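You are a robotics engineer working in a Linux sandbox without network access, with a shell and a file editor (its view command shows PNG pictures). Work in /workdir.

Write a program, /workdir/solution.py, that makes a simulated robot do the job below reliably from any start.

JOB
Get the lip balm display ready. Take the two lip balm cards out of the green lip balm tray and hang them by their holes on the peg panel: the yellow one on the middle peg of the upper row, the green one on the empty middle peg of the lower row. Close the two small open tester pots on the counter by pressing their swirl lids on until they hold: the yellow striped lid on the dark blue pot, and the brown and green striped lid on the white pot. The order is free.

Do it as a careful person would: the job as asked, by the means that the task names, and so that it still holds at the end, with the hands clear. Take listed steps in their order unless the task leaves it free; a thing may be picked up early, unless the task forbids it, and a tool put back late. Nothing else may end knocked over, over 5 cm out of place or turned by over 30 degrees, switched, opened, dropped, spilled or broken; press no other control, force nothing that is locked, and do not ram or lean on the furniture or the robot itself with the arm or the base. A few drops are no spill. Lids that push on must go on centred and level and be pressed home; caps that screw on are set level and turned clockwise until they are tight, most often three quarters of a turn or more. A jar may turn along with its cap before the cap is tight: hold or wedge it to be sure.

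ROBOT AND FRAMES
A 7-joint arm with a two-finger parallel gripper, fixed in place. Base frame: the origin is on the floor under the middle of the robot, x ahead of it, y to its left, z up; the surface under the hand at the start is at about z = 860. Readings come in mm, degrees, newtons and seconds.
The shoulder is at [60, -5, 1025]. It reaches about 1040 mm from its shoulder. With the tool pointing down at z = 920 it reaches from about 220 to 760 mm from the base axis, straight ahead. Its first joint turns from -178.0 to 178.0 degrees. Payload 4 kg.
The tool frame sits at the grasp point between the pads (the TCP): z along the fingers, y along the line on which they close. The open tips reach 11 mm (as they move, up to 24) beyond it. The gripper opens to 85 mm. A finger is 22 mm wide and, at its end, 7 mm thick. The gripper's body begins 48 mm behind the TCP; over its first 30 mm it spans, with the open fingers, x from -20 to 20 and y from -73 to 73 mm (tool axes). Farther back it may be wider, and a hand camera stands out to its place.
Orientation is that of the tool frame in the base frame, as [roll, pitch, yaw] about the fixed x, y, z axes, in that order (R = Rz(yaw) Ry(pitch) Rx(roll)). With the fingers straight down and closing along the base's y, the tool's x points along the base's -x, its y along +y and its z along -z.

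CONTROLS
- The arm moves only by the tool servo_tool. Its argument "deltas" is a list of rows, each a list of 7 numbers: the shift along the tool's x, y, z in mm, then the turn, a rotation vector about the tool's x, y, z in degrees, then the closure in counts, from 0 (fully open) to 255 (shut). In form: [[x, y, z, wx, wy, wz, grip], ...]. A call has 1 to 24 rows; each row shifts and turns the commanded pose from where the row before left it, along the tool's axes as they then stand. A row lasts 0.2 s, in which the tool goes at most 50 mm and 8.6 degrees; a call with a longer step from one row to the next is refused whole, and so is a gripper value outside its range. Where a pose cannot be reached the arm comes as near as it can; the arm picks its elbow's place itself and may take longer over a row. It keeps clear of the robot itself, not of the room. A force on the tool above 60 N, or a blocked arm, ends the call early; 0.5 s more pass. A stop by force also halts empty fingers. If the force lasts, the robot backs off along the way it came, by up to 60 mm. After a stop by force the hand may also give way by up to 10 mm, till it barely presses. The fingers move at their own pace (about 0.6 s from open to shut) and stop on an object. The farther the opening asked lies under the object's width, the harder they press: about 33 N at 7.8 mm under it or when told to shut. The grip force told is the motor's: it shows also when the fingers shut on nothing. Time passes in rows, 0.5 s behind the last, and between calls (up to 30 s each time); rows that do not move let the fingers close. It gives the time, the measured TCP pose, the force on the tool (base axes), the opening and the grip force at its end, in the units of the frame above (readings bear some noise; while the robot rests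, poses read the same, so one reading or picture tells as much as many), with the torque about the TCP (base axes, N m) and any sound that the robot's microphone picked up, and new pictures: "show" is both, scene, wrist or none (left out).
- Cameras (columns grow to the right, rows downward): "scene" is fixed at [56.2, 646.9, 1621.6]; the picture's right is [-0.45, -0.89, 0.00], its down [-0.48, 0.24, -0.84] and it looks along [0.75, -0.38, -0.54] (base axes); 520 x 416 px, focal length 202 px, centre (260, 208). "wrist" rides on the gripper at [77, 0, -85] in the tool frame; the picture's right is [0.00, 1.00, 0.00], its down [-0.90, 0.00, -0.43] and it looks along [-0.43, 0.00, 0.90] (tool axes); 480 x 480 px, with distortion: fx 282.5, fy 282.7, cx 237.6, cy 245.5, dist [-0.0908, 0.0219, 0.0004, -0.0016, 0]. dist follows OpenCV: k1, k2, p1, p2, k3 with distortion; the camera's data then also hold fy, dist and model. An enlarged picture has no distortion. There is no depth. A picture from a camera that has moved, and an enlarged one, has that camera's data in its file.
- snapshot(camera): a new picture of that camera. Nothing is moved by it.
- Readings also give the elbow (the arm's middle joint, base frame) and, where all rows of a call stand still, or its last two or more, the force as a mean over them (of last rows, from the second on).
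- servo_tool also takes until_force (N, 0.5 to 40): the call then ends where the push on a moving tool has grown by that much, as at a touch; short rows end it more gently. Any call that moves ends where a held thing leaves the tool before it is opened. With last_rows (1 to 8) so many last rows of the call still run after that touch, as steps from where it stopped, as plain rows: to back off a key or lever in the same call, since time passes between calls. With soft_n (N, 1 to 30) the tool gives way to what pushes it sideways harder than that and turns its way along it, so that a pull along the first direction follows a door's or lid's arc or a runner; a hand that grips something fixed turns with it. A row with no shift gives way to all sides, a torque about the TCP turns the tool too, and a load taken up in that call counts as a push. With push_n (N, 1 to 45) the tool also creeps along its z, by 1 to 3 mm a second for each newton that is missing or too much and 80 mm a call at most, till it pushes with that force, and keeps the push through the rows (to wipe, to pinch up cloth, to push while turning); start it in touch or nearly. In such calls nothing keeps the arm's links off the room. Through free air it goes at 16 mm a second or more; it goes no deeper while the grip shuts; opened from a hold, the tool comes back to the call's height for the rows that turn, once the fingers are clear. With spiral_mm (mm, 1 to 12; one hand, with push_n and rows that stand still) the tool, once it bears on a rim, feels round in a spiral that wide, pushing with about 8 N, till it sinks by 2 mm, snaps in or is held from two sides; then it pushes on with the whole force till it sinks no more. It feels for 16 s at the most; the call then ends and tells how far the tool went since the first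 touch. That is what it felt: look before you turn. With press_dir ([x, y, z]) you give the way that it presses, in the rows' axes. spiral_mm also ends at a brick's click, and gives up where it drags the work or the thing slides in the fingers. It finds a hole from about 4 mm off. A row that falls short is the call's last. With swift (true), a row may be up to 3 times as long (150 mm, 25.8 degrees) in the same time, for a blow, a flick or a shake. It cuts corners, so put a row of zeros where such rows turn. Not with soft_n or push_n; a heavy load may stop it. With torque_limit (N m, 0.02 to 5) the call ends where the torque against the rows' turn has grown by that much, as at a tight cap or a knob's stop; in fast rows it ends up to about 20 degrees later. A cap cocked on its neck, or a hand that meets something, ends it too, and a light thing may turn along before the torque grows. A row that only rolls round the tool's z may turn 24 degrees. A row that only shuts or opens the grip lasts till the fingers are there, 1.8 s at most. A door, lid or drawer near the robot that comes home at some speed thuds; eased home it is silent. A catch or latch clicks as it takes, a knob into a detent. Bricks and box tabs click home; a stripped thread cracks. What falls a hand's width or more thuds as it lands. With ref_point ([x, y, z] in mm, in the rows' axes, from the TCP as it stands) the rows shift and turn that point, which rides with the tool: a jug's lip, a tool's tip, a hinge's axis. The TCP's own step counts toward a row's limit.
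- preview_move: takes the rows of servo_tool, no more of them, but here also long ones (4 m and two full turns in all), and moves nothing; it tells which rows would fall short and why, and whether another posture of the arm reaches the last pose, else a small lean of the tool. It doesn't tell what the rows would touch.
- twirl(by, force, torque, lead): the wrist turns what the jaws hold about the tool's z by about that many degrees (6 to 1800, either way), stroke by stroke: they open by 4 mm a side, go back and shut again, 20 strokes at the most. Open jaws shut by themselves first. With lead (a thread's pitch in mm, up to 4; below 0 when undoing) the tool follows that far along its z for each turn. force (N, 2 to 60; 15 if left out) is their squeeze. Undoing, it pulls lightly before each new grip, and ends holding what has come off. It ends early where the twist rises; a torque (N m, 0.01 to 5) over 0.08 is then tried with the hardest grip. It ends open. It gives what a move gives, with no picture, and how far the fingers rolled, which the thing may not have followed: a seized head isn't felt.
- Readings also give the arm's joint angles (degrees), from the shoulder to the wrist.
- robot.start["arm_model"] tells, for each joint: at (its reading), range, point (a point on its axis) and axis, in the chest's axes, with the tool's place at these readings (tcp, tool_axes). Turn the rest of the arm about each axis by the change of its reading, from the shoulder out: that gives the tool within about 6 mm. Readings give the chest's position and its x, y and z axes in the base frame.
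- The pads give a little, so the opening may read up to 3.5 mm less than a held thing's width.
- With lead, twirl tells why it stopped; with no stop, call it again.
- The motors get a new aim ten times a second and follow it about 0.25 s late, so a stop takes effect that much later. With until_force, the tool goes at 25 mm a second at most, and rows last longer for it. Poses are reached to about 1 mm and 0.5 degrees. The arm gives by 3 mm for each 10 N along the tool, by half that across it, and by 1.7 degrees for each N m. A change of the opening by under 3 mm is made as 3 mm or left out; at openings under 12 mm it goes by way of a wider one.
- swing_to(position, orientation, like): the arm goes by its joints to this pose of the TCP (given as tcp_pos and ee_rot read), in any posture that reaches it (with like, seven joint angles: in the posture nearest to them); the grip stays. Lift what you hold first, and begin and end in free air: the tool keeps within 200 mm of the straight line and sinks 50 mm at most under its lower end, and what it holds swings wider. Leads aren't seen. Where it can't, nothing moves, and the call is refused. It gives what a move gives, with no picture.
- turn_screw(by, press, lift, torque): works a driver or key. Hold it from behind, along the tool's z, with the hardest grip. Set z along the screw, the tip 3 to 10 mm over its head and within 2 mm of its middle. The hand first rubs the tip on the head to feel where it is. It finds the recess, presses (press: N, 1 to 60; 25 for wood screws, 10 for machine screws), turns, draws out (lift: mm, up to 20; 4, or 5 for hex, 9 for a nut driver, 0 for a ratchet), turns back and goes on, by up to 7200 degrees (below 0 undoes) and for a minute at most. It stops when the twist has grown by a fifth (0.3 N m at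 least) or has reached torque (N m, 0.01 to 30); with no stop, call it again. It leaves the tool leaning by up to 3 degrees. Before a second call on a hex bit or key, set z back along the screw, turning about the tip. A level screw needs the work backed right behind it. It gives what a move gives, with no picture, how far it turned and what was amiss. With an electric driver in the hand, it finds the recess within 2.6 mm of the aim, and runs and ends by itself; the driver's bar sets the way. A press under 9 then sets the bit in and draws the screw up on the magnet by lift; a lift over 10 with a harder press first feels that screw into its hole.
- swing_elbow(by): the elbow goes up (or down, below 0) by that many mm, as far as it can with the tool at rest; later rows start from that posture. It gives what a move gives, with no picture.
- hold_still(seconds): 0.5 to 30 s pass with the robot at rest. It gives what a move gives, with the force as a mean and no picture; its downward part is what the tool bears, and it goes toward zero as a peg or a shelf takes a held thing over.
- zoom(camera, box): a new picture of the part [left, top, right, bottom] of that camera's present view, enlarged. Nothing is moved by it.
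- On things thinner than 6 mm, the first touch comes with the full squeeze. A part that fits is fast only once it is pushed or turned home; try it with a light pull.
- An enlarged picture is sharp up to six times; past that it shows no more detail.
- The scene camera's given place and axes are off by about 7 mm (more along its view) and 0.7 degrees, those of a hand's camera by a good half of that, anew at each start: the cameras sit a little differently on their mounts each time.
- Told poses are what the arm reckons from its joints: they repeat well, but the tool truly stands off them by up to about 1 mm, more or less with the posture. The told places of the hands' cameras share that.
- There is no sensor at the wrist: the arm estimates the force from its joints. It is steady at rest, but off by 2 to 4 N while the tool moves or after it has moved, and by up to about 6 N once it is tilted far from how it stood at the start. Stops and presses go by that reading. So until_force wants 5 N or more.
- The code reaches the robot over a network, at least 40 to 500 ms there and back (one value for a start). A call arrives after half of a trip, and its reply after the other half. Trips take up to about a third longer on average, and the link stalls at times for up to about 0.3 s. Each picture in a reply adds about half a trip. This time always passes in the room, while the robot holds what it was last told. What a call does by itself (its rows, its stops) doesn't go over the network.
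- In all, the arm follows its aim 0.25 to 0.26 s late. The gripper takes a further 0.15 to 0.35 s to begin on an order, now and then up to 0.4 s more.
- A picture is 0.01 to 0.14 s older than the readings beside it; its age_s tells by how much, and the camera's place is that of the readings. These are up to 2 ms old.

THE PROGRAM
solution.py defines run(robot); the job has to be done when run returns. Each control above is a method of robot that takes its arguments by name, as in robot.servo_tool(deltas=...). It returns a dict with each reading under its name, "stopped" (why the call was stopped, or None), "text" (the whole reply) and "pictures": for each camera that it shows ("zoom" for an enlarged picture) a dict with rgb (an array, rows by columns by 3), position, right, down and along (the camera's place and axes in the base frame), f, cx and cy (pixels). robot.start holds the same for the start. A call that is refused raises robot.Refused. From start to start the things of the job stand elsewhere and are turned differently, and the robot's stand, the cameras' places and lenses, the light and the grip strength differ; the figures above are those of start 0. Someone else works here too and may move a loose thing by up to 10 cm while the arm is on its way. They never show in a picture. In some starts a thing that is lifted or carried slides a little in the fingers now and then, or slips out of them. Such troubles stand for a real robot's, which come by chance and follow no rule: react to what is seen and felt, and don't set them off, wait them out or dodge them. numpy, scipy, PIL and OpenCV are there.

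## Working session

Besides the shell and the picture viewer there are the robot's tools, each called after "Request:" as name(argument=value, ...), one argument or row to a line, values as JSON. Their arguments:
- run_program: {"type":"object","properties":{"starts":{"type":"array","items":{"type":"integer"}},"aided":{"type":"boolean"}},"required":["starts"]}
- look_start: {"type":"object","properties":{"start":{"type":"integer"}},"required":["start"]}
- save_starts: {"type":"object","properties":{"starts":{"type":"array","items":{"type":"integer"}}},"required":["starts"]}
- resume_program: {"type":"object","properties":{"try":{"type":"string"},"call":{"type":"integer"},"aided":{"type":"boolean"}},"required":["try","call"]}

Start 0 reads:
time_s: 0.0
tcp_pos: [492.4, -80.5, 1129.5]
ee_rot: [180.0, 0.0, -180.0]
ft_force: [0.0, 0.0, 0.0]
moment: [0.0, 0.0, 0.0]
grip_width: 85.1
gripper_force: 0.1
joint angles: [0.3, 17.4, 16.3, 70.8, -4.8, 92.5, -164.9]
elbow: [187.0, -5.3, 1426.0]
chest position: [-0.0, -0.1, 1025.0]
chest axes: [[1.0, 0.0, 0.0], [0.0, 1.0, 0.0], [0.0, 0.0, 1.0]]
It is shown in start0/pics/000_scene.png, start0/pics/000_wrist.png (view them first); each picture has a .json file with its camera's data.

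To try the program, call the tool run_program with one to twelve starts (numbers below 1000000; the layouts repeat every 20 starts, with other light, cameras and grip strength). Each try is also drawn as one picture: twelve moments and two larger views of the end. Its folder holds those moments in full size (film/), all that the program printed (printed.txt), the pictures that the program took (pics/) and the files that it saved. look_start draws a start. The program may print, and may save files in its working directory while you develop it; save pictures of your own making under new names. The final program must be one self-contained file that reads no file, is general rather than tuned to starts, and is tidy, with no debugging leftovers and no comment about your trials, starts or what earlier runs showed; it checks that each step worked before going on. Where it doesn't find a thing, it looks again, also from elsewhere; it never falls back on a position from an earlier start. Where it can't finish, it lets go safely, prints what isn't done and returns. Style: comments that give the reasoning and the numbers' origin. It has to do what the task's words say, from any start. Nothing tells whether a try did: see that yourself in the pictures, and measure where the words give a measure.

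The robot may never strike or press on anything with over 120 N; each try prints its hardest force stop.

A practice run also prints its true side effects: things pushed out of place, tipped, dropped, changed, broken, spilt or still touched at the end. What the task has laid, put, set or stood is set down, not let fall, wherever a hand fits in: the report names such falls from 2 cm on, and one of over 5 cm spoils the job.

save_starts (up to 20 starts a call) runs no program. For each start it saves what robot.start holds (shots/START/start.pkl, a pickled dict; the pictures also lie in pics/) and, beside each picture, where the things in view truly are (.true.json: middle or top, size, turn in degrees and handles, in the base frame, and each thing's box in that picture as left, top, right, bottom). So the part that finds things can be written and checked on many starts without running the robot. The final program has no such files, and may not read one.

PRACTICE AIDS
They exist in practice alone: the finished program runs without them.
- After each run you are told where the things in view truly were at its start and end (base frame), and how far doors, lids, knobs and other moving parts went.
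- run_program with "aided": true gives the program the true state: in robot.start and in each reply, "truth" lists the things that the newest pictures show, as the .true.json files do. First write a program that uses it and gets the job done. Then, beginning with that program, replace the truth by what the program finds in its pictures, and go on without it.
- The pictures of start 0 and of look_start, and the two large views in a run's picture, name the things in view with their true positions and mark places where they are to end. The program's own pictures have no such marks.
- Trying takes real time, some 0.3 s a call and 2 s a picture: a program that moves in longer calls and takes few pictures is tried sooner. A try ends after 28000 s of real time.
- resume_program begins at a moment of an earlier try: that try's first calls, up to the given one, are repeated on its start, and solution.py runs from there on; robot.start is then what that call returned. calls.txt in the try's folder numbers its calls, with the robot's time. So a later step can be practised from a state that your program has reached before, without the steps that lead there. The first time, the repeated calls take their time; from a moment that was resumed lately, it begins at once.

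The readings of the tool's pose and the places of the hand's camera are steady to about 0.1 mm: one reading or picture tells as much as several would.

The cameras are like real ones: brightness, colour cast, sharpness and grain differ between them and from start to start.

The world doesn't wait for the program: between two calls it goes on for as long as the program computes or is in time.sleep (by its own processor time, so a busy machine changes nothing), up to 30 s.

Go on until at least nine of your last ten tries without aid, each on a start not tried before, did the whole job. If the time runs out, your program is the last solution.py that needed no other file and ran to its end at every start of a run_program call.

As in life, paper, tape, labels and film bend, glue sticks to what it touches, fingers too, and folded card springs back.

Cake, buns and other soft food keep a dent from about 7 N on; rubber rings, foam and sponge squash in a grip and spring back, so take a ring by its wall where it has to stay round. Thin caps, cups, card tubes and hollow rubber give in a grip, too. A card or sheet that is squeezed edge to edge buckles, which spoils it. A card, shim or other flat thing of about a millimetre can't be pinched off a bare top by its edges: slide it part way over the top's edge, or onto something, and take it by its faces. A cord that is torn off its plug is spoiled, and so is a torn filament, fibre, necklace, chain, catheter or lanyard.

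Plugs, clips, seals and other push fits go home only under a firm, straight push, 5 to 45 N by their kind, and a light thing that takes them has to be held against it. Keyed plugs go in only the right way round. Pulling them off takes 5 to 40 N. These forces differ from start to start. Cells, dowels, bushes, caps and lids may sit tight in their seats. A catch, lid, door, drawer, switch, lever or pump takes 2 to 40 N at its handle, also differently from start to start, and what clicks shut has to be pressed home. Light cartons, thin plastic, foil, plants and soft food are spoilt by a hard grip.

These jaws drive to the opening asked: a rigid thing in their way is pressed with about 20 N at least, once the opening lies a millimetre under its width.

```bash
cd /workdir; ls -laR . | head -50; cat start0/pics/*.json; nproc; free -g; python3 -c "import cv2, scipy, numpy, sys; print(cv2.__version__, scipy.__version__, numpy.__version__, sys.version)"
```

```text
.:
total 16
drwxr-xr-x  4 agent agent 4096 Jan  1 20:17 .
drwxr-xr-x 22 root  root  4096 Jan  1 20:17 ..
drwxr-xr-x  2 agent agent 4096 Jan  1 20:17 pics
drwxr-xr-x  3 agent agent 4096 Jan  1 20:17 start0

./pics:
total 8
drwxr-xr-x 2 agent agent 4096 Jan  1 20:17 .
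drwxr-xr-x 4 agent agent 4096 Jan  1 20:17 ..

./start0:
total 12
drwxr-xr-x 3 agent agent 4096 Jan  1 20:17 .
drwxr-xr-x 4 agent agent 4096 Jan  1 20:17 ..
drwxr-xr-x 2 agent agent 4096 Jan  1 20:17 pics

./start0/pics:
total 720
drwxr-xr-x 2 agent agent   4096 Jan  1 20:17 .
drwxr-xr-x 3 agent agent   4096 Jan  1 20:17 ..
-rw-r--r-- 1 agent agent    194 Jan  1  1970 000_scene.json
-rw-r--r-- 1 agent agent 392911 Jan  1  1970 000_scene.png
-rw-r--r-- 1 agent agent    270 Jan  1  1970 000_wrist.json
-rw-r--r-- 1 agent agent 326930 Jan  1  1970 000_wrist.png
{"position": [56.2, 646.9, 1621.6], "right": [-0.4523, -0.8919, 0.0], "down": [-0.4772, 0.242, -0.8448], "along": [0.7535, -0.3821, -0.535], "f": 201.7, "cx": 260.0, "cy": 208.0, "age_s": 0.098}{"position": [416.5, -80.4, 1213.8], "right": [0.0006, 1.0, 0.0003], "down": [0.9021, -0.0007, 0.4315], "along": [0.4315, -0.0, -0.9021], "f": 282.5, "cx": 237.6, "cy": 245.5, "fy": 282.7, "dist": [-0.0908, 0.0219, 0.0004, -0.0016, 0], "model": "radial", "age_s": 0.089}2
               total        used        free      shared  buff/cache   available
Mem:               3           0           3           0           0           3
Swap:              0           0           0
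4.12.0 1.16.1 2.3.5 3.13.15 (main, Aug  5 2026, 12:25:43) [GCC 15.3.0]
```

View /workdir/start0/pics/000_scene.png

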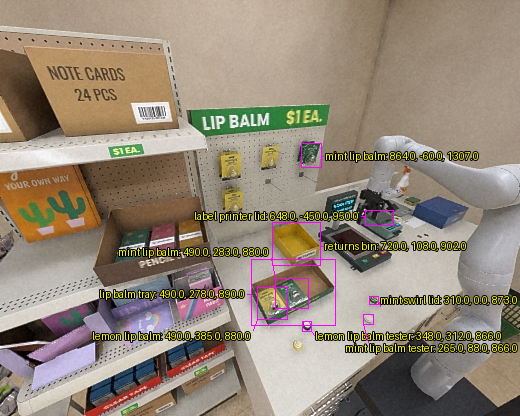

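View /workdir/start0/pics/000_wrist.png

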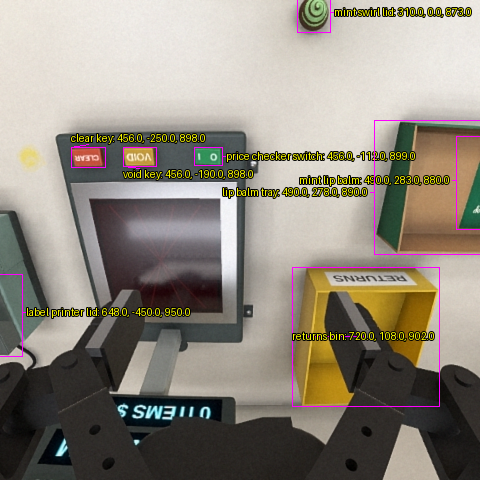

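Request:
save_starts(
  starts=[0,1,2,3,4,5,6,7,8,9,10,11,12,13,14,15,16,17,18,19],
)

```text
shots/0: start.pkl, pics/000_scene.true.json, pics/000_wrist.true.json
shots/1: start.pkl, pics/000_scene.true.json, pics/000_wrist.true.json
shots/2: start.pkl, pics/000_scene.true.json, pics/000_wrist.true.json
shots/3: start.pkl, pics/000_scene.true.json, pics/000_wrist.true.json
shots/4: start.pkl, pics/000_scene.true.json, pics/000_wrist.true.json
shots/5: start.pkl, pics/000_scene.true.json, pics/000_wrist.true.json
shots/6: start.pkl, pics/000_scene.true.json, pics/000_wrist.true.json
shots/7: start.pkl, pics/000_scene.true.json, pics/000_wrist.true.json
shots/8: start.pkl, pics/000_scene.true.json, pics/000_wrist.true.json
shots/9: start.pkl, pics/000_scene.true.json, pics/000_wrist.true.json
shots/10: start.pkl, pics/000_scene.true.json, pics/000_wrist.true.json
shots/11: start.pkl, pics/000_scene.true.json, pics/000_wrist.true.json
shots/12: start.pkl, pics/000_scene.true.json, pics/000_wrist.true.json
shots/13: start.pkl, pics/000_scene.true.json, pics/000_wrist.true.json
shots/14: start.pkl, pics/000_scene.true.json, pics/000_wrist.true.json
shots/15: start.pkl, pics/000_scene.true.json, pics/000_wrist.true.json
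shots/16: start.pkl, pics/000_scene.true.json, pics/000_wrist.true.json
shots/17: start.pkl, pics/000_scene.true.json, pics/000_wrist.true.json
shots/18: start.pkl, pics/000_scene.true.json, pics/000_wrist.true.json
shots/19: start.pkl, pics/000_scene.true.json, pics/000_wrist.true.json
```

Request:
look_start(
  start=1,
)

```text
time_s: 0.0
tcp_pos: [370.8, -49.4, 1129.1]
ee_rot: [-180.0, 0.1, 180.0]
ft_force: [0.0, 0.0, 0.0]
moment: [0.0, 0.0, 0.0]
grip_width: 85.2
gripper_force: 0.0
joint angles: [97.1, -28.4, 69.9, 92.8, 26.8, 96.9, 153.8]
elbow: [93.1, -192.1, 1398.1]
chest position: [-0.0, 0.2, 1024.8]
chest axes: [[1.0, 0.0, 0.0], [0.0, 1.0, 0.0], [0.0, 0.0, 1.0]]
pictures: runs/002_start1/pics/000_scene.png, runs/002_start1/pics/000_wrist.png
```

```bash
cd /workdir; ls -R shots/0; cat shots/0/pics/*.true.json; python3 -c "
import pickle
s=pickle.load(open('shots/0/start.pkl','rb'))
for k,v in s.items():
    if k=='pictures':
        for c,p in v.items(): print(c,{a:(b.shape if hasattr(b,'shape') and b.ndim>1 else b) for a,b in p.items()})
    else: print(k,repr(v))
"
```

```text
shots/0:
pics
start.pkl

shots/0/pics:
000_scene.json
000_scene.png
000_scene.true.json
000_wrist.json
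000_wrist.png
000_wrist.true.json
{"time_s": 0.0, "things": [{"name": "lemon lip balm", "centre": [490.0, 385.0, 880.0], "size": [90.0, 125.0, 33.0], "yaw": -89.0, "tilt": 0, "foot_top_z": [863.0, 896.0], "box": [257, 287, 287, 319]}, {"name": "upper middle peg", "top": [868.0, 160.0, 1360.0], "size": [6.0, 136.0], "yaw": -90.0}, {"name": "mint lip balm", "centre": [490.0, 283.0, 880.0], "size": [90.0, 125.0, 33.0], "yaw": -89.0, "tilt": 0, "foot_top_z": [863.0, 896.0], "box": [275, 278, 308, 308]}, {"name": "lower middle peg", "top": [845.0, 160.0, 1180.0], "size": [6.0, 90.0], "yaw": -90.0}, {"name": "lemon lip balm tester", "centre": [348.0, 312.0, 866.0], "size": [32.0, 32.0, 13.0], "yaw": -24.0, "tilt": 0, "foot_top_z": [860.0, 873.0], "box": [302, 321, 311, 331]}, {"name": "mint lip balm tester", "centre": [265.0, 88.0, 866.0], "size": [32.0, 32.0, 13.0], "yaw": -31.0, "tilt": 0, "foot_top_z": [860.0, 873.0], "box": [363, 314, 373, 324]}, {"name": "price checker switch", "centre": [456.0, -112.0, 899.0], "handles": [[456.0, -123.0, 901.0], [456.0, -103.0, 905.0]], "moves": "turns", "axis": [1.0, 0.0, 0.0], "pivot": [456.0, -112.0, 897.0], "now": 12.0, "shut_open": [-12.0, 12.0]}, {"name": "void key", "centre": [456.0, -190.0, 898.0], "handles": [[456.0, -190.0, 902.0]], "moves": "slides", "axis": [0.0, 0.0, -1.0], "now": -0.0, "shut_open": [0.0, 3.0]}, {"name": "clear key", "centre": [456.0, -250.0, 898.0], "handles": [[456.0, -250.0, 902.0]], "moves": "slides", "axis": [0.0, 0.0, -1.0], "now": -0.0, "shut_open": [0.0, 3.0]}, {"name": "mint swirl lid", "centre": [310.0, 0.0, 873.0], "size": [32.0, 32.0, 27.0], "yaw": -90.0, "tilt": 0, "foot_top_z": [860.0, 887.0], "box": [369, 296, 378, 304]}, {"name": "returns bin", "centre": [720.0, 108.0, 902.0], "size": [170.0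, 200.0, 85.0], "yaw": -90.0, "tilt": 0, "foot_top_z": [860.0, 945.0], "box": [272, 222, 320, 265]}, {"name": "mint lip balm", "centre": [864.0, -60.0, 1307.0], "size": [90.0, 125.0, 33.0], "yaw": -90.0, "tilt": 101, "foot_top_z": [1243.0, 1372.0], "box": [301, 143, 321, 167]}, {"name": "label printer lid", "centre": [648.0, -450.0, 950.0], "handles": [[585.0, -450.0, 954.0]], "moves": "turns", "axis": [0.0, 1.0, 0.0], "pivot": [709.0, -450.0, 931.0], "now": -0.0, "shut_open": [0.0, 110.0], "box": [365, 210, 393, 225]}, {"name": "lip balm tray", "centre": [490.0, 278.0, 890.0], "size": [320.0, 150.0, 60.0], "yaw": -90.0, "tilt": 0, "foot_top_z": [860.0, 920.0], "box": [251, 259, 335, 325]}]}{"time_s": 0.0, "things": [{"name": "lemon lip balm", "centre": [490.0, 385.0, 880.0], "size": [90.0, 125.0, 33.0], "yaw": -89.0, "tilt": 0, "foot_top_z": [863.0, 896.0]}, {"name": "upper middle peg", "top": [868.0, 160.0, 1360.0], "size": [6.0, 136.0], "yaw": -90.0}, {"name": "mint lip balm", "centre": [490.0, 283.0, 880.0], "size": [90.0, 125.0, 33.0], "yaw": -89.0, "tilt": 0, "foot_top_z": [863.0, 896.0], "box": [456, 136, 492, 229]}, {"name": "lower middle peg", "top": [845.0, 160.0, 1180.0], "size": [6.0, 90.0], "yaw": -90.0}, {"name": "lemon lip balm tester", "centre": [348.0, 312.0, 866.0], "size": [32.0, 32.0, 13.0], "yaw": -24.0, "tilt": 0, "foot_top_z": [860.0, 873.0]}, {"name": "mint lip balm tester", "centre": [265.0, 88.0, 866.0], "size": [32.0, 32.0, 13.0], "yaw": -31.0, "tilt": 0, "foot_top_z": [860.0, 873.0]}, {"name": "price checker switch", "centre": [456.0, -112.0, 899.0], "handles": [[456.0, -123.0, 901.0], [456.0, -103.0, 905.0]], "moves": "turns", "axis": [1.0, 0.0, 0.0], "pivot": [456.0, -112.0, 897.0], "now": 12.0, "shut_open": [-12.0, 12.0], "box": [194, 147,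 222, 165]}, {"name": "void key", "centre": [456.0, -190.0, 898.0], "handles": [[456.0, -190.0, 902.0]], "moves": "slides", "axis": [0.0, 0.0, -1.0], "now": -0.0, "shut_open": [0.0, 3.0], "box": [123, 147, 156, 166]}, {"name": "clear key", "centre": [456.0, -250.0, 898.0], "handles": [[456.0, -250.0, 902.0]], "moves": "slides", "axis": [0.0, 0.0, -1.0], "now": -0.0, "shut_open": [0.0, 3.0], "box": [71, 147, 105, 167]}, {"name": "mint swirl lid", "centre": [310.0, 0.0, 873.0], "size": [32.0, 32.0, 27.0], "yaw": -90.0, "tilt": 0, "foot_top_z": [860.0, 887.0], "box": [297, -5, 330, 32]}, {"name": "returns bin", "centre": [720.0, 108.0, 902.0], "size": [170.0, 200.0, 85.0], "yaw": -90.0, "tilt": 0, "foot_top_z": [860.0, 945.0], "box": [292, 267, 439, 406]}, {"name": "mint lip balm", "centre": [864.0, -60.0, 1307.0], "size": [90.0, 125.0, 33.0], "yaw": -90.0, "tilt": 101, "foot_top_z": [1243.0, 1372.0]}, {"name": "label printer lid", "centre": [648.0, -450.0, 950.0], "handles": [[585.0, -450.0, 954.0]], "moves": "turns", "axis": [0.0, 1.0, 0.0], "pivot": [709.0, -450.0, 931.0], "now": -0.0, "shut_open": [0.0, 110.0], "box": [-19, 274, 22, 356]}, {"name": "lip balm tray", "centre": [490.0, 278.0, 890.0], "size": [320.0, 150.0, 60.0], "yaw": -90.0, "tilt": 0, "foot_top_z": [860.0, 920.0], "box": [374, 120, 492, 254]}]}stopped None
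text 'time_s: 0.0\ntcp_pos: [492.4, -80.5, 1129.5]\nee_rot: [180.0, 0.0, -180.0]\nft_force: [0.0, 0.0, 0.0]\nmoment: [0.0, 0.0, 0.0]\ngrip_width: 85.1\ngripper_force: 0.1\njoint angles: [0.3, 17.4, 16.3, 70.8, -4.8, 92.5, -164.9]\nelbow: [187.0, -5.3, 1426.0]\nchest position: [-0.0, -0.1, 1025.0]\nchest axes: [[1.0, 0.0, 0.0], [0.0, 1.0, 0.0], [0.0, 0.0, 1.0]]'
time_s 0.0
tcp_pos [492.4, -80.5, 1129.5]
ee_rot [180.0, 0.0, -180.0]
ft_force [0.0, 0.0, 0.0]
moment [0.0, 0.0, 0.0]
grip_width 85.1
gripper_force 0.1
joint angles [0.3, 17.4, 16.3, 70.8, -4.8, 92.5, -164.9]
elbow [187.0, -5.3, 1426.0]
chest position [-0.0, -0.1, 1025.0]
chest axes [[1.0, 0.0, 0.0], [0.0, 1.0, 0.0], [0.0, 0.0, 1.0]]
scene {'position': array([  56.2,  646.9, 1621.6]), 'right': array([-0.4523, -0.8919,  0.    ]), 'down': array([-0.4772,  0.242 , -0.8448]), 'along': array([ 0.7535, -0.3821, -0.535 ]), 'f': 201.7, 'cx': 260.0, 'cy': 208.0, 'age_s': 0.098, 'rgb': (416, 520, 3)}
wrist {'position': array([ 416.5,  -80.4, 1213.8]), 'right': array([6.e-04, 1.e+00, 3.e-04]), 'down': array([ 9.021e-01, -7.000e-04,  4.315e-01]), 'along': array([ 0.4315, -0.    , -0.9021]), 'f': 282.5, 'cx': 237.6, 'cy': 245.5, 'fy': 282.7, 'dist': array([-0.0908,  0.0219,  0.0004, -0.0016,  0.    ]), 'model': 'radial', 'age_s': 0.089, 'rgb': (480, 480, 3)}
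arm_model {'at': [0.26, 17.38, 16.28, 70.8, -4.81, 92.49, -164.89], 'range': [[-175.0, 175.0], [-126.0, 126.0], [-175.0, 175.0], [2.0, 145.0], [-175.0, 175.0], [-117.0, 117.0], [-175.0, 175.0]], 'point': [[60.0, 0.0, -128.4], [60.0, -5.4, 0.0], [122.9, -11.5, 200.8], [187.4, -5.1, 401.0], [390.1, -53.2, 409.5], [492.4, -80.6, 414.0], [492.4, -80.4, 246.6]], 'axis': [[0.0, 0.0, 1.0], [-0.0045, 1.0, 0.0], [-0.2987, -0.0013, -0.9543], [0.2632, 0.9611, -0.0837], [-0.9645, 0.2604, -0.0431], [0.2606, 0.9654, 0.0001], [0.0003, -0.0002, 1.0]], 'slides': [False, False, False, False, False, False, False], 'tcp': [492.3, -80.4, 104.5], 'tool_axes': [[-1.0, 0.0, 0.0003], [0.0, 1.0, 0.0002], [-0.0003, 0.0002, -1.0]]}
```

View /workdir/runs/002_start1/pics/000_scene.png

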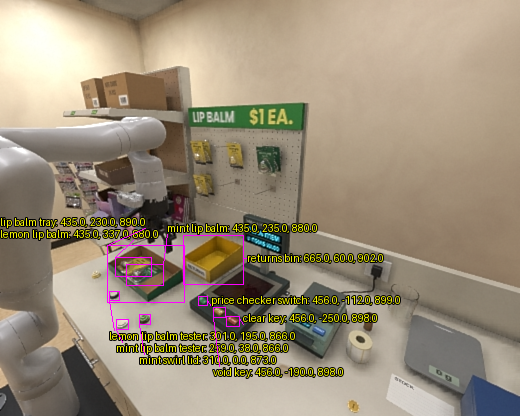

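```bash
cd /workdir; cat > summ.py <<'E'
import json,pickle,sys
for i in range(20):
    s=pickle.load(open(f'shots/{i}/start.pkl','rb'))
    print('==',i,s['tcp_pos'],s['ee_rot'],s['joint angles'],'scene',s['pictures']['scene']['position'],s['pictures']['scene']['f'],s['pictures']['scene']['rgb'].shape,'wf',s['pictures']['wrist']['f'],s['pictures']['wrist']['rgb'].shape, s['arm_model']['point'][1], s['chest position'])
    seen=set()
    for c in ('scene','wrist'):
        for t in json.load(open(f'shots/{i}/pics/000_{c}.true.json'))['things']:
            k=(t['name'],tuple(t.get('centre',t.get('top'))))
            if k in seen or 'moves' in t: continue
            seen.add(k)
            print('   ',t['name'],k[1],t.get('size'),t.get('yaw'),t.get('tilt'))
E
python3 summ.py
```

```text
== 0 [492.4, -80.5, 1129.5] [180.0, 0.0, -180.0] [0.3, 17.4, 16.3, 70.8, -4.8, 92.5, -164.9] scene [  56.2  646.9 1621.6] 201.7 (416, 520, 3) wf 282.5 (480, 480, 3) [60.0, -5.4, 0.0] [-0.0, -0.1, 1025.0]
    lemon lip balm (490.0, 385.0, 880.0) [90.0, 125.0, 33.0] -89.0 0
    upper middle peg (868.0, 160.0, 1360.0) [6.0, 136.0] -90.0 None
    mint lip balm (490.0, 283.0, 880.0) [90.0, 125.0, 33.0] -89.0 0
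    lower middle peg (845.0, 160.0, 1180.0) [6.0, 90.0] -90.0 None
    lemon lip balm tester (348.0, 312.0, 866.0) [32.0, 32.0, 13.0] -24.0 0
    mint lip balm tester (265.0, 88.0, 866.0) [32.0, 32.0, 13.0] -31.0 0
    mint swirl lid (310.0, 0.0, 873.0) [32.0, 32.0, 27.0] -90.0 0
    returns bin (720.0, 108.0, 902.0) [170.0, 200.0, 85.0] -90.0 0
    mint lip balm (864.0, -60.0, 1307.0) [90.0, 125.0, 33.0] -90.0 101
    lip balm tray (490.0, 278.0, 890.0) [320.0, 150.0, 60.0] -90.0 0
== 1 [370.8, -49.4, 1129.1] [-180.0, 0.1, 180.0] [97.1, -28.4, 69.9, 92.8, 26.8, 96.9, 153.8] scene [  56.1 -645.3 1463.2] 234.4 (416, 520, 3) wf 282.5 (480, 480, 3) [65.3, 0.7, 0.0] [-0.0, 0.2, 1024.8]
    lemon lip balm (435.0, 337.0, 880.0) [90.0, 125.0, 33.0] -89.0 0
    upper middle peg (868.0, 160.0, 1360.0) [6.0, 136.0] -90.0 None
    mint lip balm (435.0, 235.0, 880.0) [90.0, 125.0, 33.0] -89.0 0
    lower middle peg (845.0, 160.0, 1180.0) [6.0, 90.0] -90.0 None
    lemon lip balm tester (301.0, 195.0, 866.0) [32.0, 32.0, 13.0] -24.0 0
    mint lip balm tester (259.0, 38.0, 866.0) [32.0, 32.0, 13.0] -40.0 0
    mint swirl lid (310.0, 0.0, 873.0) [32.0, 32.0, 27.0] -90.0 0
    lip balm tray (435.0, 230.0, 890.0) [320.0, 150.0, 60.0] -90.0 0
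    returns bin (665.0, 60.0, 902.0) [170.0, 200.0, 85.0] -90.0 0
== 2 [373.2, 12.2, 1129.4] [180.0, 0.1, -180.0] [-118.2, -39.3, -61.2, 90.1, -35.8, 107.7, -128.8] scene [  56.4 -499.1 1461.1] 201.0 (416, 520, 3) wf 282.5 (480, 480, 3) [55.3, 2.5, 0.0] [-0.1, 0.1, 1024.8]
    lemon lip balm (635.0, -158.0, 880.0) [90.0, 125.0, 33.0] -134.0 0
    upper middle peg (727.0, -501.0, 1360.0) [6.0, 136.0] -135.0 None
    mint lip balm (563.0, -231.0, 880.0) [90.0, 125.0, 33.0] -134.0 0
    lower middle peg (711.0, -484.0, 1180.0) [6.0, 90.0] -135.0 None
    lemon lip balm tester (343.0, -37.0, 866.0) [32.0, 32.0, 13.0] -135.0 0
    mint lip balm tester (404.0, -175.0, 866.0) [32.0, 32.0, 13.0] 22.0 0
    lemon swirl lid (488.0, 49.0, 873.0) [32.0, 32.0, 27.0] -135.0 0
    mint swirl lid (219.0, -219.0, 873.0) [32.0, 32.0, 27.0] -135.0 0
    lip balm tray (559.0, -234.0, 890.0) [320.0, 150.0, 60.0] -135.0 0
== 3 [489.4, -93.9, 1128.6] [180.0, -0.1, 179.9] [-1.6, 17.4, 16.1, 70.9, -4.8, 92.5, -163.2] scene [ 221.6  643.8 1620.9] 221.9 (416, 520, 3) wf 282.5 (480, 480, 3) [59.8, -5.4, 0.0] [0.1, -0.1, 1024.8]
    lemon lip balm (648.0, 337.0, 880.0) [90.0, 125.0, 33.0] -89.0 0
    upper middle peg (918.0, 160.0, 1360.0) [6.0, 136.0] -90.0 None
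    mint lip balm (648.0, 235.0, 880.0) [90.0, 125.0, 33.0] -89.0 0
    lower middle peg (895.0, 160.0, 1180.0) [6.0, 90.0] -90.0 None
    lemon lip balm tester (304.0, 339.0, 866.0) [32.0, 32.0, 13.0] -153.0 0
    mint lip balm tester (333.0, 162.0, 866.0) [32.0, 32.0, 13.0] 135.0 0
    mint swirl lid (360.0, 0.0, 873.0) [32.0, 32.0, 27.0] -90.0 0
    lip balm tray (648.0, 230.0, 890.0) [320.0, 150.0, 60.0] -90.0 0
== 4 [487.0, -106.7, 1129.5] [180.0, 0.0, -180.0] [3.2, 17.9, 26.1, 71.0, -7.8, 92.8, -158.6] scene [ 224.7  497.2 1619.9] 246.2 (416, 520, 3) wf 282.5 (480, 480, 3) [60.3, -5.4, 0.0] [-0.0, 0.1, 1024.8]
    lemon lip balm (563.0, 287.0, 880.0) [90.0, 125.0, 33.0] -89.0 0
    upper middle peg (868.0, 110.0, 1360.0) [6.0, 136.0] -90.0 None
    mint lip balm (563.0, 185.0, 880.0) [90.0, 125.0, 33.0] -89.0 0
    lower middle peg (845.0, 110.0, 1180.0) [6.0, 90.0] -90.0 None
    lemon lip balm tester (401.0, 203.0, 866.0) [32.0, 32.0, 13.0] 87.0 0
    mint lip balm tester (350.0, 135.0, 866.0) [32.0, 32.0, 13.0] 81.0 0
    mint swirl lid (310.0, -50.0, 873.0) [32.0, 32.0, 27.0] -90.0 0
    lip balm tray (563.0, 180.0, 890.0) [320.0, 150.0, 60.0] -90.0 0
    returns bin (793.0, 10.0, 902.0) [170.0, 200.0, 85.0] -90.0 0
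    mint lip balm (864.0, -110.0, 1307.0) [90.0, 125.0, 33.0] -90.0 101
== 5 [373.0, -24.8, 1129.6] [-180.0, 0.1, -180.0] [-117.2, -28.4, -70.9, 89.9, -27.1, 99.0, -135.9] scene [ 221.7  644.7 1620. ] 203.8 (416, 520, 3) wf 282.5 (480, 480, 3) [55.2, 2.5, 0.0] [0.1, 0.2, 1025.0]
    lemon lip balm (543.0, 387.0, 880.0) [90.0, 125.0, 33.0] -89.0 0
    upper middle peg (868.0, 210.0, 1360.0) [6.0, 136.0] -90.0 None
    mint lip balm (543.0, 285.0, 880.0) [90.0, 125.0, 33.0] -89.0 0
    lower middle peg (845.0, 210.0, 1180.0) [6.0, 90.0] -90.0 None
    lemon lip balm tester (326.0, 279.0, 866.0) [32.0, 32.0, 13.0] 46.0 0
    mint lip balm tester (191.0, 231.0, 866.0) [32.0, 32.0, 13.0] -145.0 0
    mint swirl lid (310.0, 50.0, 873.0) [32.0, 32.0, 27.0] -90.0 0
    lip balm tray (543.0, 280.0, 890.0) [320.0, 150.0, 60.0] -90.0 0
== 6 [370.8, -51.5, 1129.8] [179.9, 0.1, -180.0] [97.0, -28.8, 69.6, 92.7, 27.1, 97.2, 153.8] scene [ 221.   643.9 1460.8] 193.7 (416, 520, 3) wf 282.5 (480, 480, 3) [65.3, 0.7, 0.0] [0.0, -0.1, 1024.8]
    lemon lip balm (504.0, 337.0, 880.0) [90.0, 125.0, 33.0] -89.0 0
    upper middle peg (918.0, 160.0, 1360.0) [6.0, 136.0] -90.0 None
    mint lip balm (504.0, 235.0, 880.0) [90.0, 125.0, 33.0] -89.0 0
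    lower middle peg (895.0, 160.0, 1180.0) [6.0, 90.0] -90.0 None
    lemon lip balm tester (239.0, 363.0, 866.0) [32.0, 32.0, 13.0] 146.0 0
    mint lip balm tester (395.0, 139.0, 866.0) [32.0, 32.0, 13.0] 71.0 0
    mint swirl lid (360.0, 0.0, 873.0) [32.0, 32.0, 27.0] -90.0 0
    lip balm tray (504.0, 230.0, 890.0) [320.0, 150.0, 60.0] -90.0 0
== 7 [490.8, -90.5, 1129.6] [-179.9, 0.0, -180.0] [-1.2, 17.4, 16.0, 70.7, -4.6, 92.5, -163.7] scene [ 222.9  495.5 1619.8] 264.5 (416, 520, 3) wf 282.5 (480, 480, 3) [59.9, -5.4, 0.0] [0.0, -0.0, 1024.9]
    lemon lip balm (573.0, 337.0, 880.0) [90.0, 125.0, 33.0] -89.0 0
    upper middle peg (868.0, 160.0, 1360.0) [6.0, 136.0] -90.0 None
    mint lip balm (573.0, 235.0, 880.0) [90.0, 125.0, 33.0] -89.0 0
    lower middle peg (845.0, 160.0, 1180.0) [6.0, 90.0] -90.0 None
    lemon lip balm tester (335.0, 327.0, 866.0) [32.0, 32.0, 13.0] 34.0 0
    mint lip balm tester (335.0, 117.0, 866.0) [32.0, 32.0, 13.0] 71.0 0
    mint swirl lid (310.0, 0.0, 873.0) [32.0, 32.0, 27.0] -90.0 0
    mint lip balm (864.0, -60.0, 1307.0) [90.0, 125.0, 33.0] -90.0 101
    lip balm tray (573.0, 230.0, 890.0) [320.0, 150.0, 60.0] -90.0 0
    returns bin (803.0, 60.0, 902.0) [170.0, 200.0, 85.0] -90.0 0
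    label printer (610.0, -450.0, 895.0) [120.0, 200.0, 70.0] -90.0 0
== 8 [369.9, 43.3, 1129.4] [-180.0, 0.0, -180.0] [-55.0, 35.0, -110.3, 90.0, 33.3, 101.5, 128.2] scene [ 222.6  642.7 1463.4] 260.1 (416, 520, 3) wf 282.5 (480, 480, 3) [55.6, -3.1, 0.0] [0.2, 0.1, 1024.7]
    lemon lip balm (641.0, -52.0, 880.0) [90.0, 125.0, 33.0] -134.0 0
    upper middle peg (762.0, -465.0, 1360.0) [6.0, 136.0] -135.0 None
    mint lip balm (569.0, -124.0, 880.0) [90.0, 125.0, 33.0] -134.0 0
    lower middle peg (746.0, -449.0, 1180.0) [6.0, 90.0] -135.0 None
    lemon lip balm tester (485.0, -31.0, 866.0) [32.0, 32.0, 13.0] 176.0 0
    mint lip balm tester (404.0, -120.0, 866.0) [32.0, 32.0, 13.0] 96.0 0
    lemon swirl lid (523.0, 85.0, 873.0) [32.0, 32.0, 27.0] -135.0 0
    mint swirl lid (255.0, -184.0, 873.0) [32.0, 32.0, 27.0] -135.0 0
    lip balm tray (566.0, -127.0, 890.0) [320.0, 150.0, 60.0] -135.0 0
== 9 [371.0, -42.1, 1129.4] [-179.9, 0.0, 180.0] [-7.2, -0.1, 0.6, 91.3, 0.1, 88.8, -172.1] scene [ 223.1  495.7 1459.8] 184.3 (416, 520, 3) wf 282.5 (480, 480, 3) [59.3, -5.3, 0.0] [0.1, -0.1, 1024.8]
    lemon lip balm (428.0, 337.0, 880.0) [90.0, 125.0, 33.0] -89.0 0
    upper middle peg (868.0, 160.0, 1360.0) [6.0, 136.0] -90.0 None
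    mint lip balm (428.0, 235.0, 880.0) [90.0, 125.0, 33.0] -89.0 0
    lower middle peg (845.0, 160.0, 1180.0) [6.0, 90.0] -90.0 None
    lemon lip balm tester (195.0, 351.0, 866.0) [32.0, 32.0, 13.0] -13.0 0
    mint lip balm tester (313.0, 115.0, 866.0) [32.0, 32.0, 13.0] 26.0 0
    mint swirl lid (310.0, 0.0, 873.0) [32.0, 32.0, 27.0] -90.0 0
    lip balm tray (428.0, 230.0, 890.0) [320.0, 150.0, 60.0] -90.0 0
    returns bin (658.0, 60.0, 902.0) [170.0, 200.0, 85.0] -90.0 0
== 10 [372.2, -41.4, 1129.4] [-179.9, 0.2, -179.9] [-7.2, 0.0, 0.6, 91.2, 0.0, 88.6, -172.1] scene [ 223.1  494.8 1460.5] 233.8 (416, 520, 3) wf 282.5 (480, 480, 3) [59.3, -5.3, 0.0] [-0.0, -0.1, 1024.6]
    lemon lip balm (434.0, 337.0, 880.0) [90.0, 125.0, 33.0] -89.0 0
    upper middle peg (868.0, 160.0, 1360.0) [6.0, 136.0] -90.0 None
    mint lip balm (434.0, 235.0, 880.0) [90.0, 125.0, 33.0] -89.0 0
    lower middle peg (845.0, 160.0, 1180.0) [6.0, 90.0] -90.0 None
    lemon lip balm tester (216.0, 285.0, 866.0) [32.0, 32.0, 13.0] -167.0 0
    mint lip balm tester (220.0, 167.0, 866.0) [32.0, 32.0, 13.0] -5.0 0
    mint swirl lid (310.0, 0.0, 873.0) [32.0, 32.0, 27.0] -90.0 0
    lip balm tray (434.0, 230.0, 890.0) [320.0, 150.0, 60.0] -90.0 0
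    returns bin (664.0, 60.0, 902.0) [170.0, 200.0, 85.0] -90.0 0
== 11 [371.2, -44.2, 1129.4] [180.0, 0.0, -180.0] [-119.0, -25.5, -73.5, 89.8, -24.6, 97.2, -136.1] scene [  57.6  644.1 1616.7] 239.5 (416, 520, 3) wf 282.5 (480, 480, 3) [55.3, 2.6, 0.0] [-0.1, -0.1, 1024.7]
    lemon lip balm (527.0, 387.0, 880.0) [90.0, 125.0, 33.0] -89.0 0
    upper middle peg (868.0, 210.0, 1360.0) [6.0, 136.0] -90.0 None
    mint lip balm (527.0, 285.0, 880.0) [90.0, 125.0, 33.0] -89.0 0
    lower middle peg (845.0, 210.0, 1180.0) [6.0, 90.0] -90.0 None
    lemon lip balm tester (383.0, 398.0, 866.0) [32.0, 32.0, 13.0] 70.0 0
    mint lip balm tester (399.0, 114.0, 866.0) [32.0, 32.0, 13.0] 42.0 0
    mint swirl lid (310.0, 50.0, 873.0) [32.0, 32.0, 27.0] -90.0 0
    lip balm tray (527.0, 280.0, 890.0) [320.0, 150.0, 60.0] -90.0 0
== 12 [372.7, 21.0, 1129.3] [-180.0, 0.0, 179.9] [128.5, -49.1, 53.8, 92.7, 42.1, 114.5, 113.8] scene [ 224.2  644.  1462.4] 227.9 (416, 520, 3) wf 282.5 (480, 480, 3) [64.2, 3.3, 0.0] [-0.0, 0.0, 1024.8]
    lemon lip balm (549.0, -72.0, 880.0) [90.0, 125.0, 33.0] -134.0 0
    upper middle peg (727.0, -501.0, 1360.0) [6.0, 136.0] -135.0 None
    mint lip balm (477.0, -144.0, 880.0) [90.0, 125.0, 33.0] -134.0 0
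    lower middle peg (711.0, -484.0, 1180.0) [6.0, 90.0] -135.0 None
    lemon lip balm tester (320.0, -3.0, 866.0) [32.0, 32.0, 13.0] 19.0 0
    mint lip balm tester (294.0, -71.0, 866.0) [32.0, 32.0, 13.0] 55.0 0
    lemon swirl lid (488.0, 49.0, 873.0) [32.0, 32.0, 27.0] -135.0 0
    lip balm tray (473.0, -148.0, 890.0) [320.0, 150.0, 60.0] -135.0 0
    mint swirl lid (219.0, -219.0, 873.0) [32.0, 32.0, 27.0] -135.0 0
== 13 [486.6, -109.7, 1129.4] [-180.0, 0.0, 180.0] [2.9, 17.9, 26.2, 71.0, -7.8, 92.8, -158.2] scene [ 224.2  646.6 1619.9] 209.1 (416, 520, 3) wf 282.5 (480, 480, 3) [60.3, -5.4, 0.0] [0.1, -0.2, 1025.0]
    lemon lip balm (578.0, 287.0, 880.0) [90.0, 125.0, 33.0] -89.0 0
    upper middle peg (868.0, 110.0, 1360.0) [6.0, 136.0] -90.0 None
    mint lip balm (578.0, 185.0, 880.0) [90.0, 125.0, 33.0] -89.0 0
    lower middle peg (845.0, 110.0, 1180.0) [6.0, 90.0] -90.0 None
    lemon lip balm tester (200.0, 211.0, 866.0) [32.0, 32.0, 13.0] -123.0 0
    mint lip balm tester (216.0, 9.0, 866.0) [32.0, 32.0, 13.0] 40.0 0
    mint swirl lid (310.0, -50.0, 873.0) [32.0, 32.0, 27.0] -90.0 0
    lip balm tray (578.0, 180.0, 890.0) [320.0, 150.0, 60.0] -90.0 0
    mint lip balm (864.0, -110.0, 1307.0) [90.0, 125.0, 33.0] -90.0 101
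    returns bin (808.0, 10.0, 902.0) [170.0, 200.0, 85.0] -90.0 0
== 14 [491.1, -86.6, 1129.4] [180.0, 0.0, -180.0] [-0.6, 17.4, 16.1, 70.8, -4.7, 92.5, -164.2] scene [ 226.   497.7 1461. ] 182.7 (416, 520, 3) wf 282.5 (480, 480, 3) [59.9, -5.4, 0.0] [0.0, 0.0, 1024.9]
    lemon lip balm (660.0, 337.0, 880.0) [90.0, 125.0, 33.0] -89.0 0
    upper middle peg (918.0, 160.0, 1360.0) [6.0, 136.0] -90.0 None
    mint lip balm (660.0, 235.0, 880.0) [90.0, 125.0, 33.0] -89.0 0
    lower middle peg (895.0, 160.0, 1180.0) [6.0, 90.0] -90.0 None
    lemon lip balm tester (301.0, 263.0, 866.0) [32.0, 32.0, 13.0] 142.0 0
    mint lip balm tester (379.0, 111.0, 866.0) [32.0, 32.0, 13.0] -123.0 0
    mint swirl lid (360.0, 0.0, 873.0) [32.0, 32.0, 27.0] -90.0 0
    lip balm tray (660.0, 230.0, 890.0) [320.0, 150.0, 60.0] -90.0 0
== 15 [370.2, -52.0, 1128.8] [-179.9, 0.0, -179.9] [97.1, -28.9, 69.6, 92.8, 27.2, 97.3, 153.7] scene [  55.6  645.7 1461.9] 257.0 (416, 520, 3) wf 282.5 (480, 480, 3) [65.3, 0.7, 0.0] [0.0, -0.0, 1024.7]
    lemon lip balm (430.0, 337.0, 880.0) [90.0, 125.0, 33.0] -89.0 0
    upper middle peg (868.0, 160.0, 1360.0) [6.0, 136.0] -90.0 None
    mint lip balm (430.0, 235.0, 880.0) [90.0, 125.0, 33.0] -89.0 0
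    lower middle peg (845.0, 160.0, 1180.0) [6.0, 90.0] -90.0 None
    lemon lip balm tester (288.0, 225.0, 866.0) [32.0, 32.0, 13.0] -114.0 0
    mint lip balm tester (313.0, 83.0, 866.0) [32.0, 32.0, 13.0] -154.0 0
    mint swirl lid (310.0, 0.0, 873.0) [32.0, 32.0, 27.0] -90.0 0
    lip balm tray (430.0, 230.0, 890.0) [320.0, 150.0, 60.0] -90.0 0
    returns bin (660.0, 60.0, 902.0) [170.0, 200.0, 85.0] -90.0 0
== 16 [492.3, -81.2, 1129.2] [-180.0, -0.1, 179.9] [0.1, 17.4, 16.3, 70.8, -4.8, 92.5, -164.8] scene [ 223.4  494.6 1460.8] 238.4 (416, 520, 3) wf 282.5 (480, 480, 3) [60.0, -5.4, 0.0] [-0.0, -0.1, 1024.7]
    lemon lip balm (567.0, 337.0, 880.0) [90.0, 125.0, 33.0] -89.0 0
    upper middle peg (918.0, 160.0, 1360.0) [6.0, 136.0] -90.0 None
    mint lip balm (567.0, 235.0, 880.0) [90.0, 125.0, 33.0] -89.0 0
    lower middle peg (895.0, 160.0, 1180.0) [6.0, 90.0] -90.0 None
    lemon lip balm tester (434.0, 253.0, 866.0) [32.0, 32.0, 13.0] -163.0 0
    mint lip balm tester (395.0, 64.0, 866.0) [32.0, 32.0, 13.0] -61.0 0
    mint swirl lid (360.0, 0.0, 873.0) [32.0, 32.0, 27.0] -90.0 0
    lip balm tray (567.0, 230.0, 890.0) [320.0, 150.0, 60.0] -90.0 0
    returns bin (797.0, 60.0, 902.0) [170.0, 200.0, 85.0] -90.0 0
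== 17 [486.2, -111.7, 1129.6] [180.0, 0.0, 180.0] [2.7, 17.9, 26.2, 70.9, -7.8, 92.8, -158.0] scene [  55.3 -644.3 1463.5] 209.3 (416, 520, 3) wf 282.5 (480, 480, 3) [60.2, -5.4, 0.0] [0.2, -0.1, 1024.8]
    lemon lip balm (540.0, 320.0, 880.0) [90.0, 125.0, 33.0] -89.0 0
    upper middle peg (918.0, 110.0, 1360.0) [6.0, 136.0] -90.0 None
    mint lip balm (540.0, 218.0, 880.0) [90.0, 125.0, 33.0] -89.0 0
    lower middle peg (895.0, 110.0, 1180.0) [6.0, 90.0] -90.0 None
    lemon lip balm tester (284.0, 219.0, 866.0) [32.0, 32.0, 13.0] 121.0 0
    mint lip balm tester (360.0, 30.0, 866.0) [32.0, 32.0, 13.0] -88.0 0
    mint swirl lid (360.0, -50.0, 873.0) [32.0, 32.0, 27.0] -90.0 0
    returns bin (770.0, 43.0, 902.0) [170.0, 200.0, 85.0] -90.0 0
    lip balm tray (540.0, 213.0, 890.0) [320.0, 150.0, 60.0] -90.0 0
== 18 [372.0, -40.3, 1129.6] [180.0, 0.1, -180.0] [-118.7, -26.1, -72.9, 89.8, -25.2, 97.6, -136.0] scene [  54.   644.6 1621.4] 260.1 (416, 520, 3) wf 282.5 (480, 480, 3) [55.3, 2.6, 0.0] [-0.1, 0.0, 1024.8]
    lemon lip balm (649.0, 387.0, 880.0) [90.0, 125.0, 33.0] -89.0 0
    upper middle peg (918.0, 210.0, 1360.0) [6.0, 136.0] -90.0 None
    mint lip balm (649.0, 285.0, 880.0) [90.0, 125.0, 33.0] -89.0 0
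    lower middle peg (895.0, 210.0, 1180.0) [6.0, 90.0] -90.0 None
    lemon lip balm tester (466.0, 361.0, 866.0) [32.0, 32.0, 13.0] 179.0 0
    mint lip balm tester (426.0, 95.0, 866.0) [32.0, 32.0, 13.0] 44.0 0
    mint swirl lid (360.0, 50.0, 873.0) [32.0, 32.0, 27.0] -90.0 0
== 19 [488.2, -100.6, 1129.3] [-179.9, 0.0, -180.0] [3.7, 17.9, 25.5, 71.0, -7.5, 92.7, -159.6] scene [  56.3  497.1 1461.9] 201.9 (416, 520, 3) wf 282.5 (480, 480, 3) [60.3, -5.4, 0.0] [0.1, -0.0, 1024.7]
    lemon lip balm (534.0, 287.0, 880.0) [90.0, 125.0, 33.0] -89.0 0
    upper middle peg (868.0, 110.0, 1360.0) [6.0, 136.0] -90.0 None
    mint lip balm (534.0, 185.0, 880.0) [90.0, 125.0, 33.0] -89.0 0
    lower middle peg (845.0, 110.0, 1180.0) [6.0, 90.0] -90.0 None
    lemon lip balm tester (381.0, 270.0, 866.0) [32.0, 32.0, 13.0] 105.0 0
    mint lip balm tester (308.0, 124.0, 866.0) [32.0, 32.0, 13.0] 64.0 0
    mint swirl lid (310.0, -50.0, 873.0) [32.0, 32.0, 27.0] -90.0 0
    lip balm tray (534.0, 180.0, 890.0) [320.0, 150.0, 60.0] -90.0 0
    returns bin (764.0, 10.0, 902.0) [170.0, 200.0, 85.0] -90.0 0
    mint lip balm (864.0, -110.0, 1307.0) [90.0, 125.0, 33.0] -90.0 101
```

```bash
cd /workdir; mkdir -p v; cat > mont.py <<'E'
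import sys,cv2,numpy as np
def mont(files,out,cols,size=None):
    ims=[cv2.imread(f) if isinstance(f,str) else f for f in files]
    if size: ims=[cv2.resize(i,size,interpolation=cv2.INTER_AREA) for i in ims]
    h=max(i.shape[0] for i in ims);w=max(i.shape[1] for i in ims)
    rows=(len(ims)+cols-1)//cols
    M=np.zeros((rows*h,cols*w,3),np.uint8)
    for k,i in enumerate(ims):
        M[k//cols*h:k//cols*h+i.shape[0],k%cols*w:k%cols*w+i.shape[1]]=i
    cv2.imwrite(out,M)
if __name__=='__main__':
    mont(sys.argv[3:],sys.argv[1],int(sys.argv[2]))
E
python3 mont.py v/a.png 4 shots/{0..11}/pics/000_scene.png; python3 mont.py v/b.png 4 shots/{0..11}/pics/000_wrist.png
```

```text
(no output)
```

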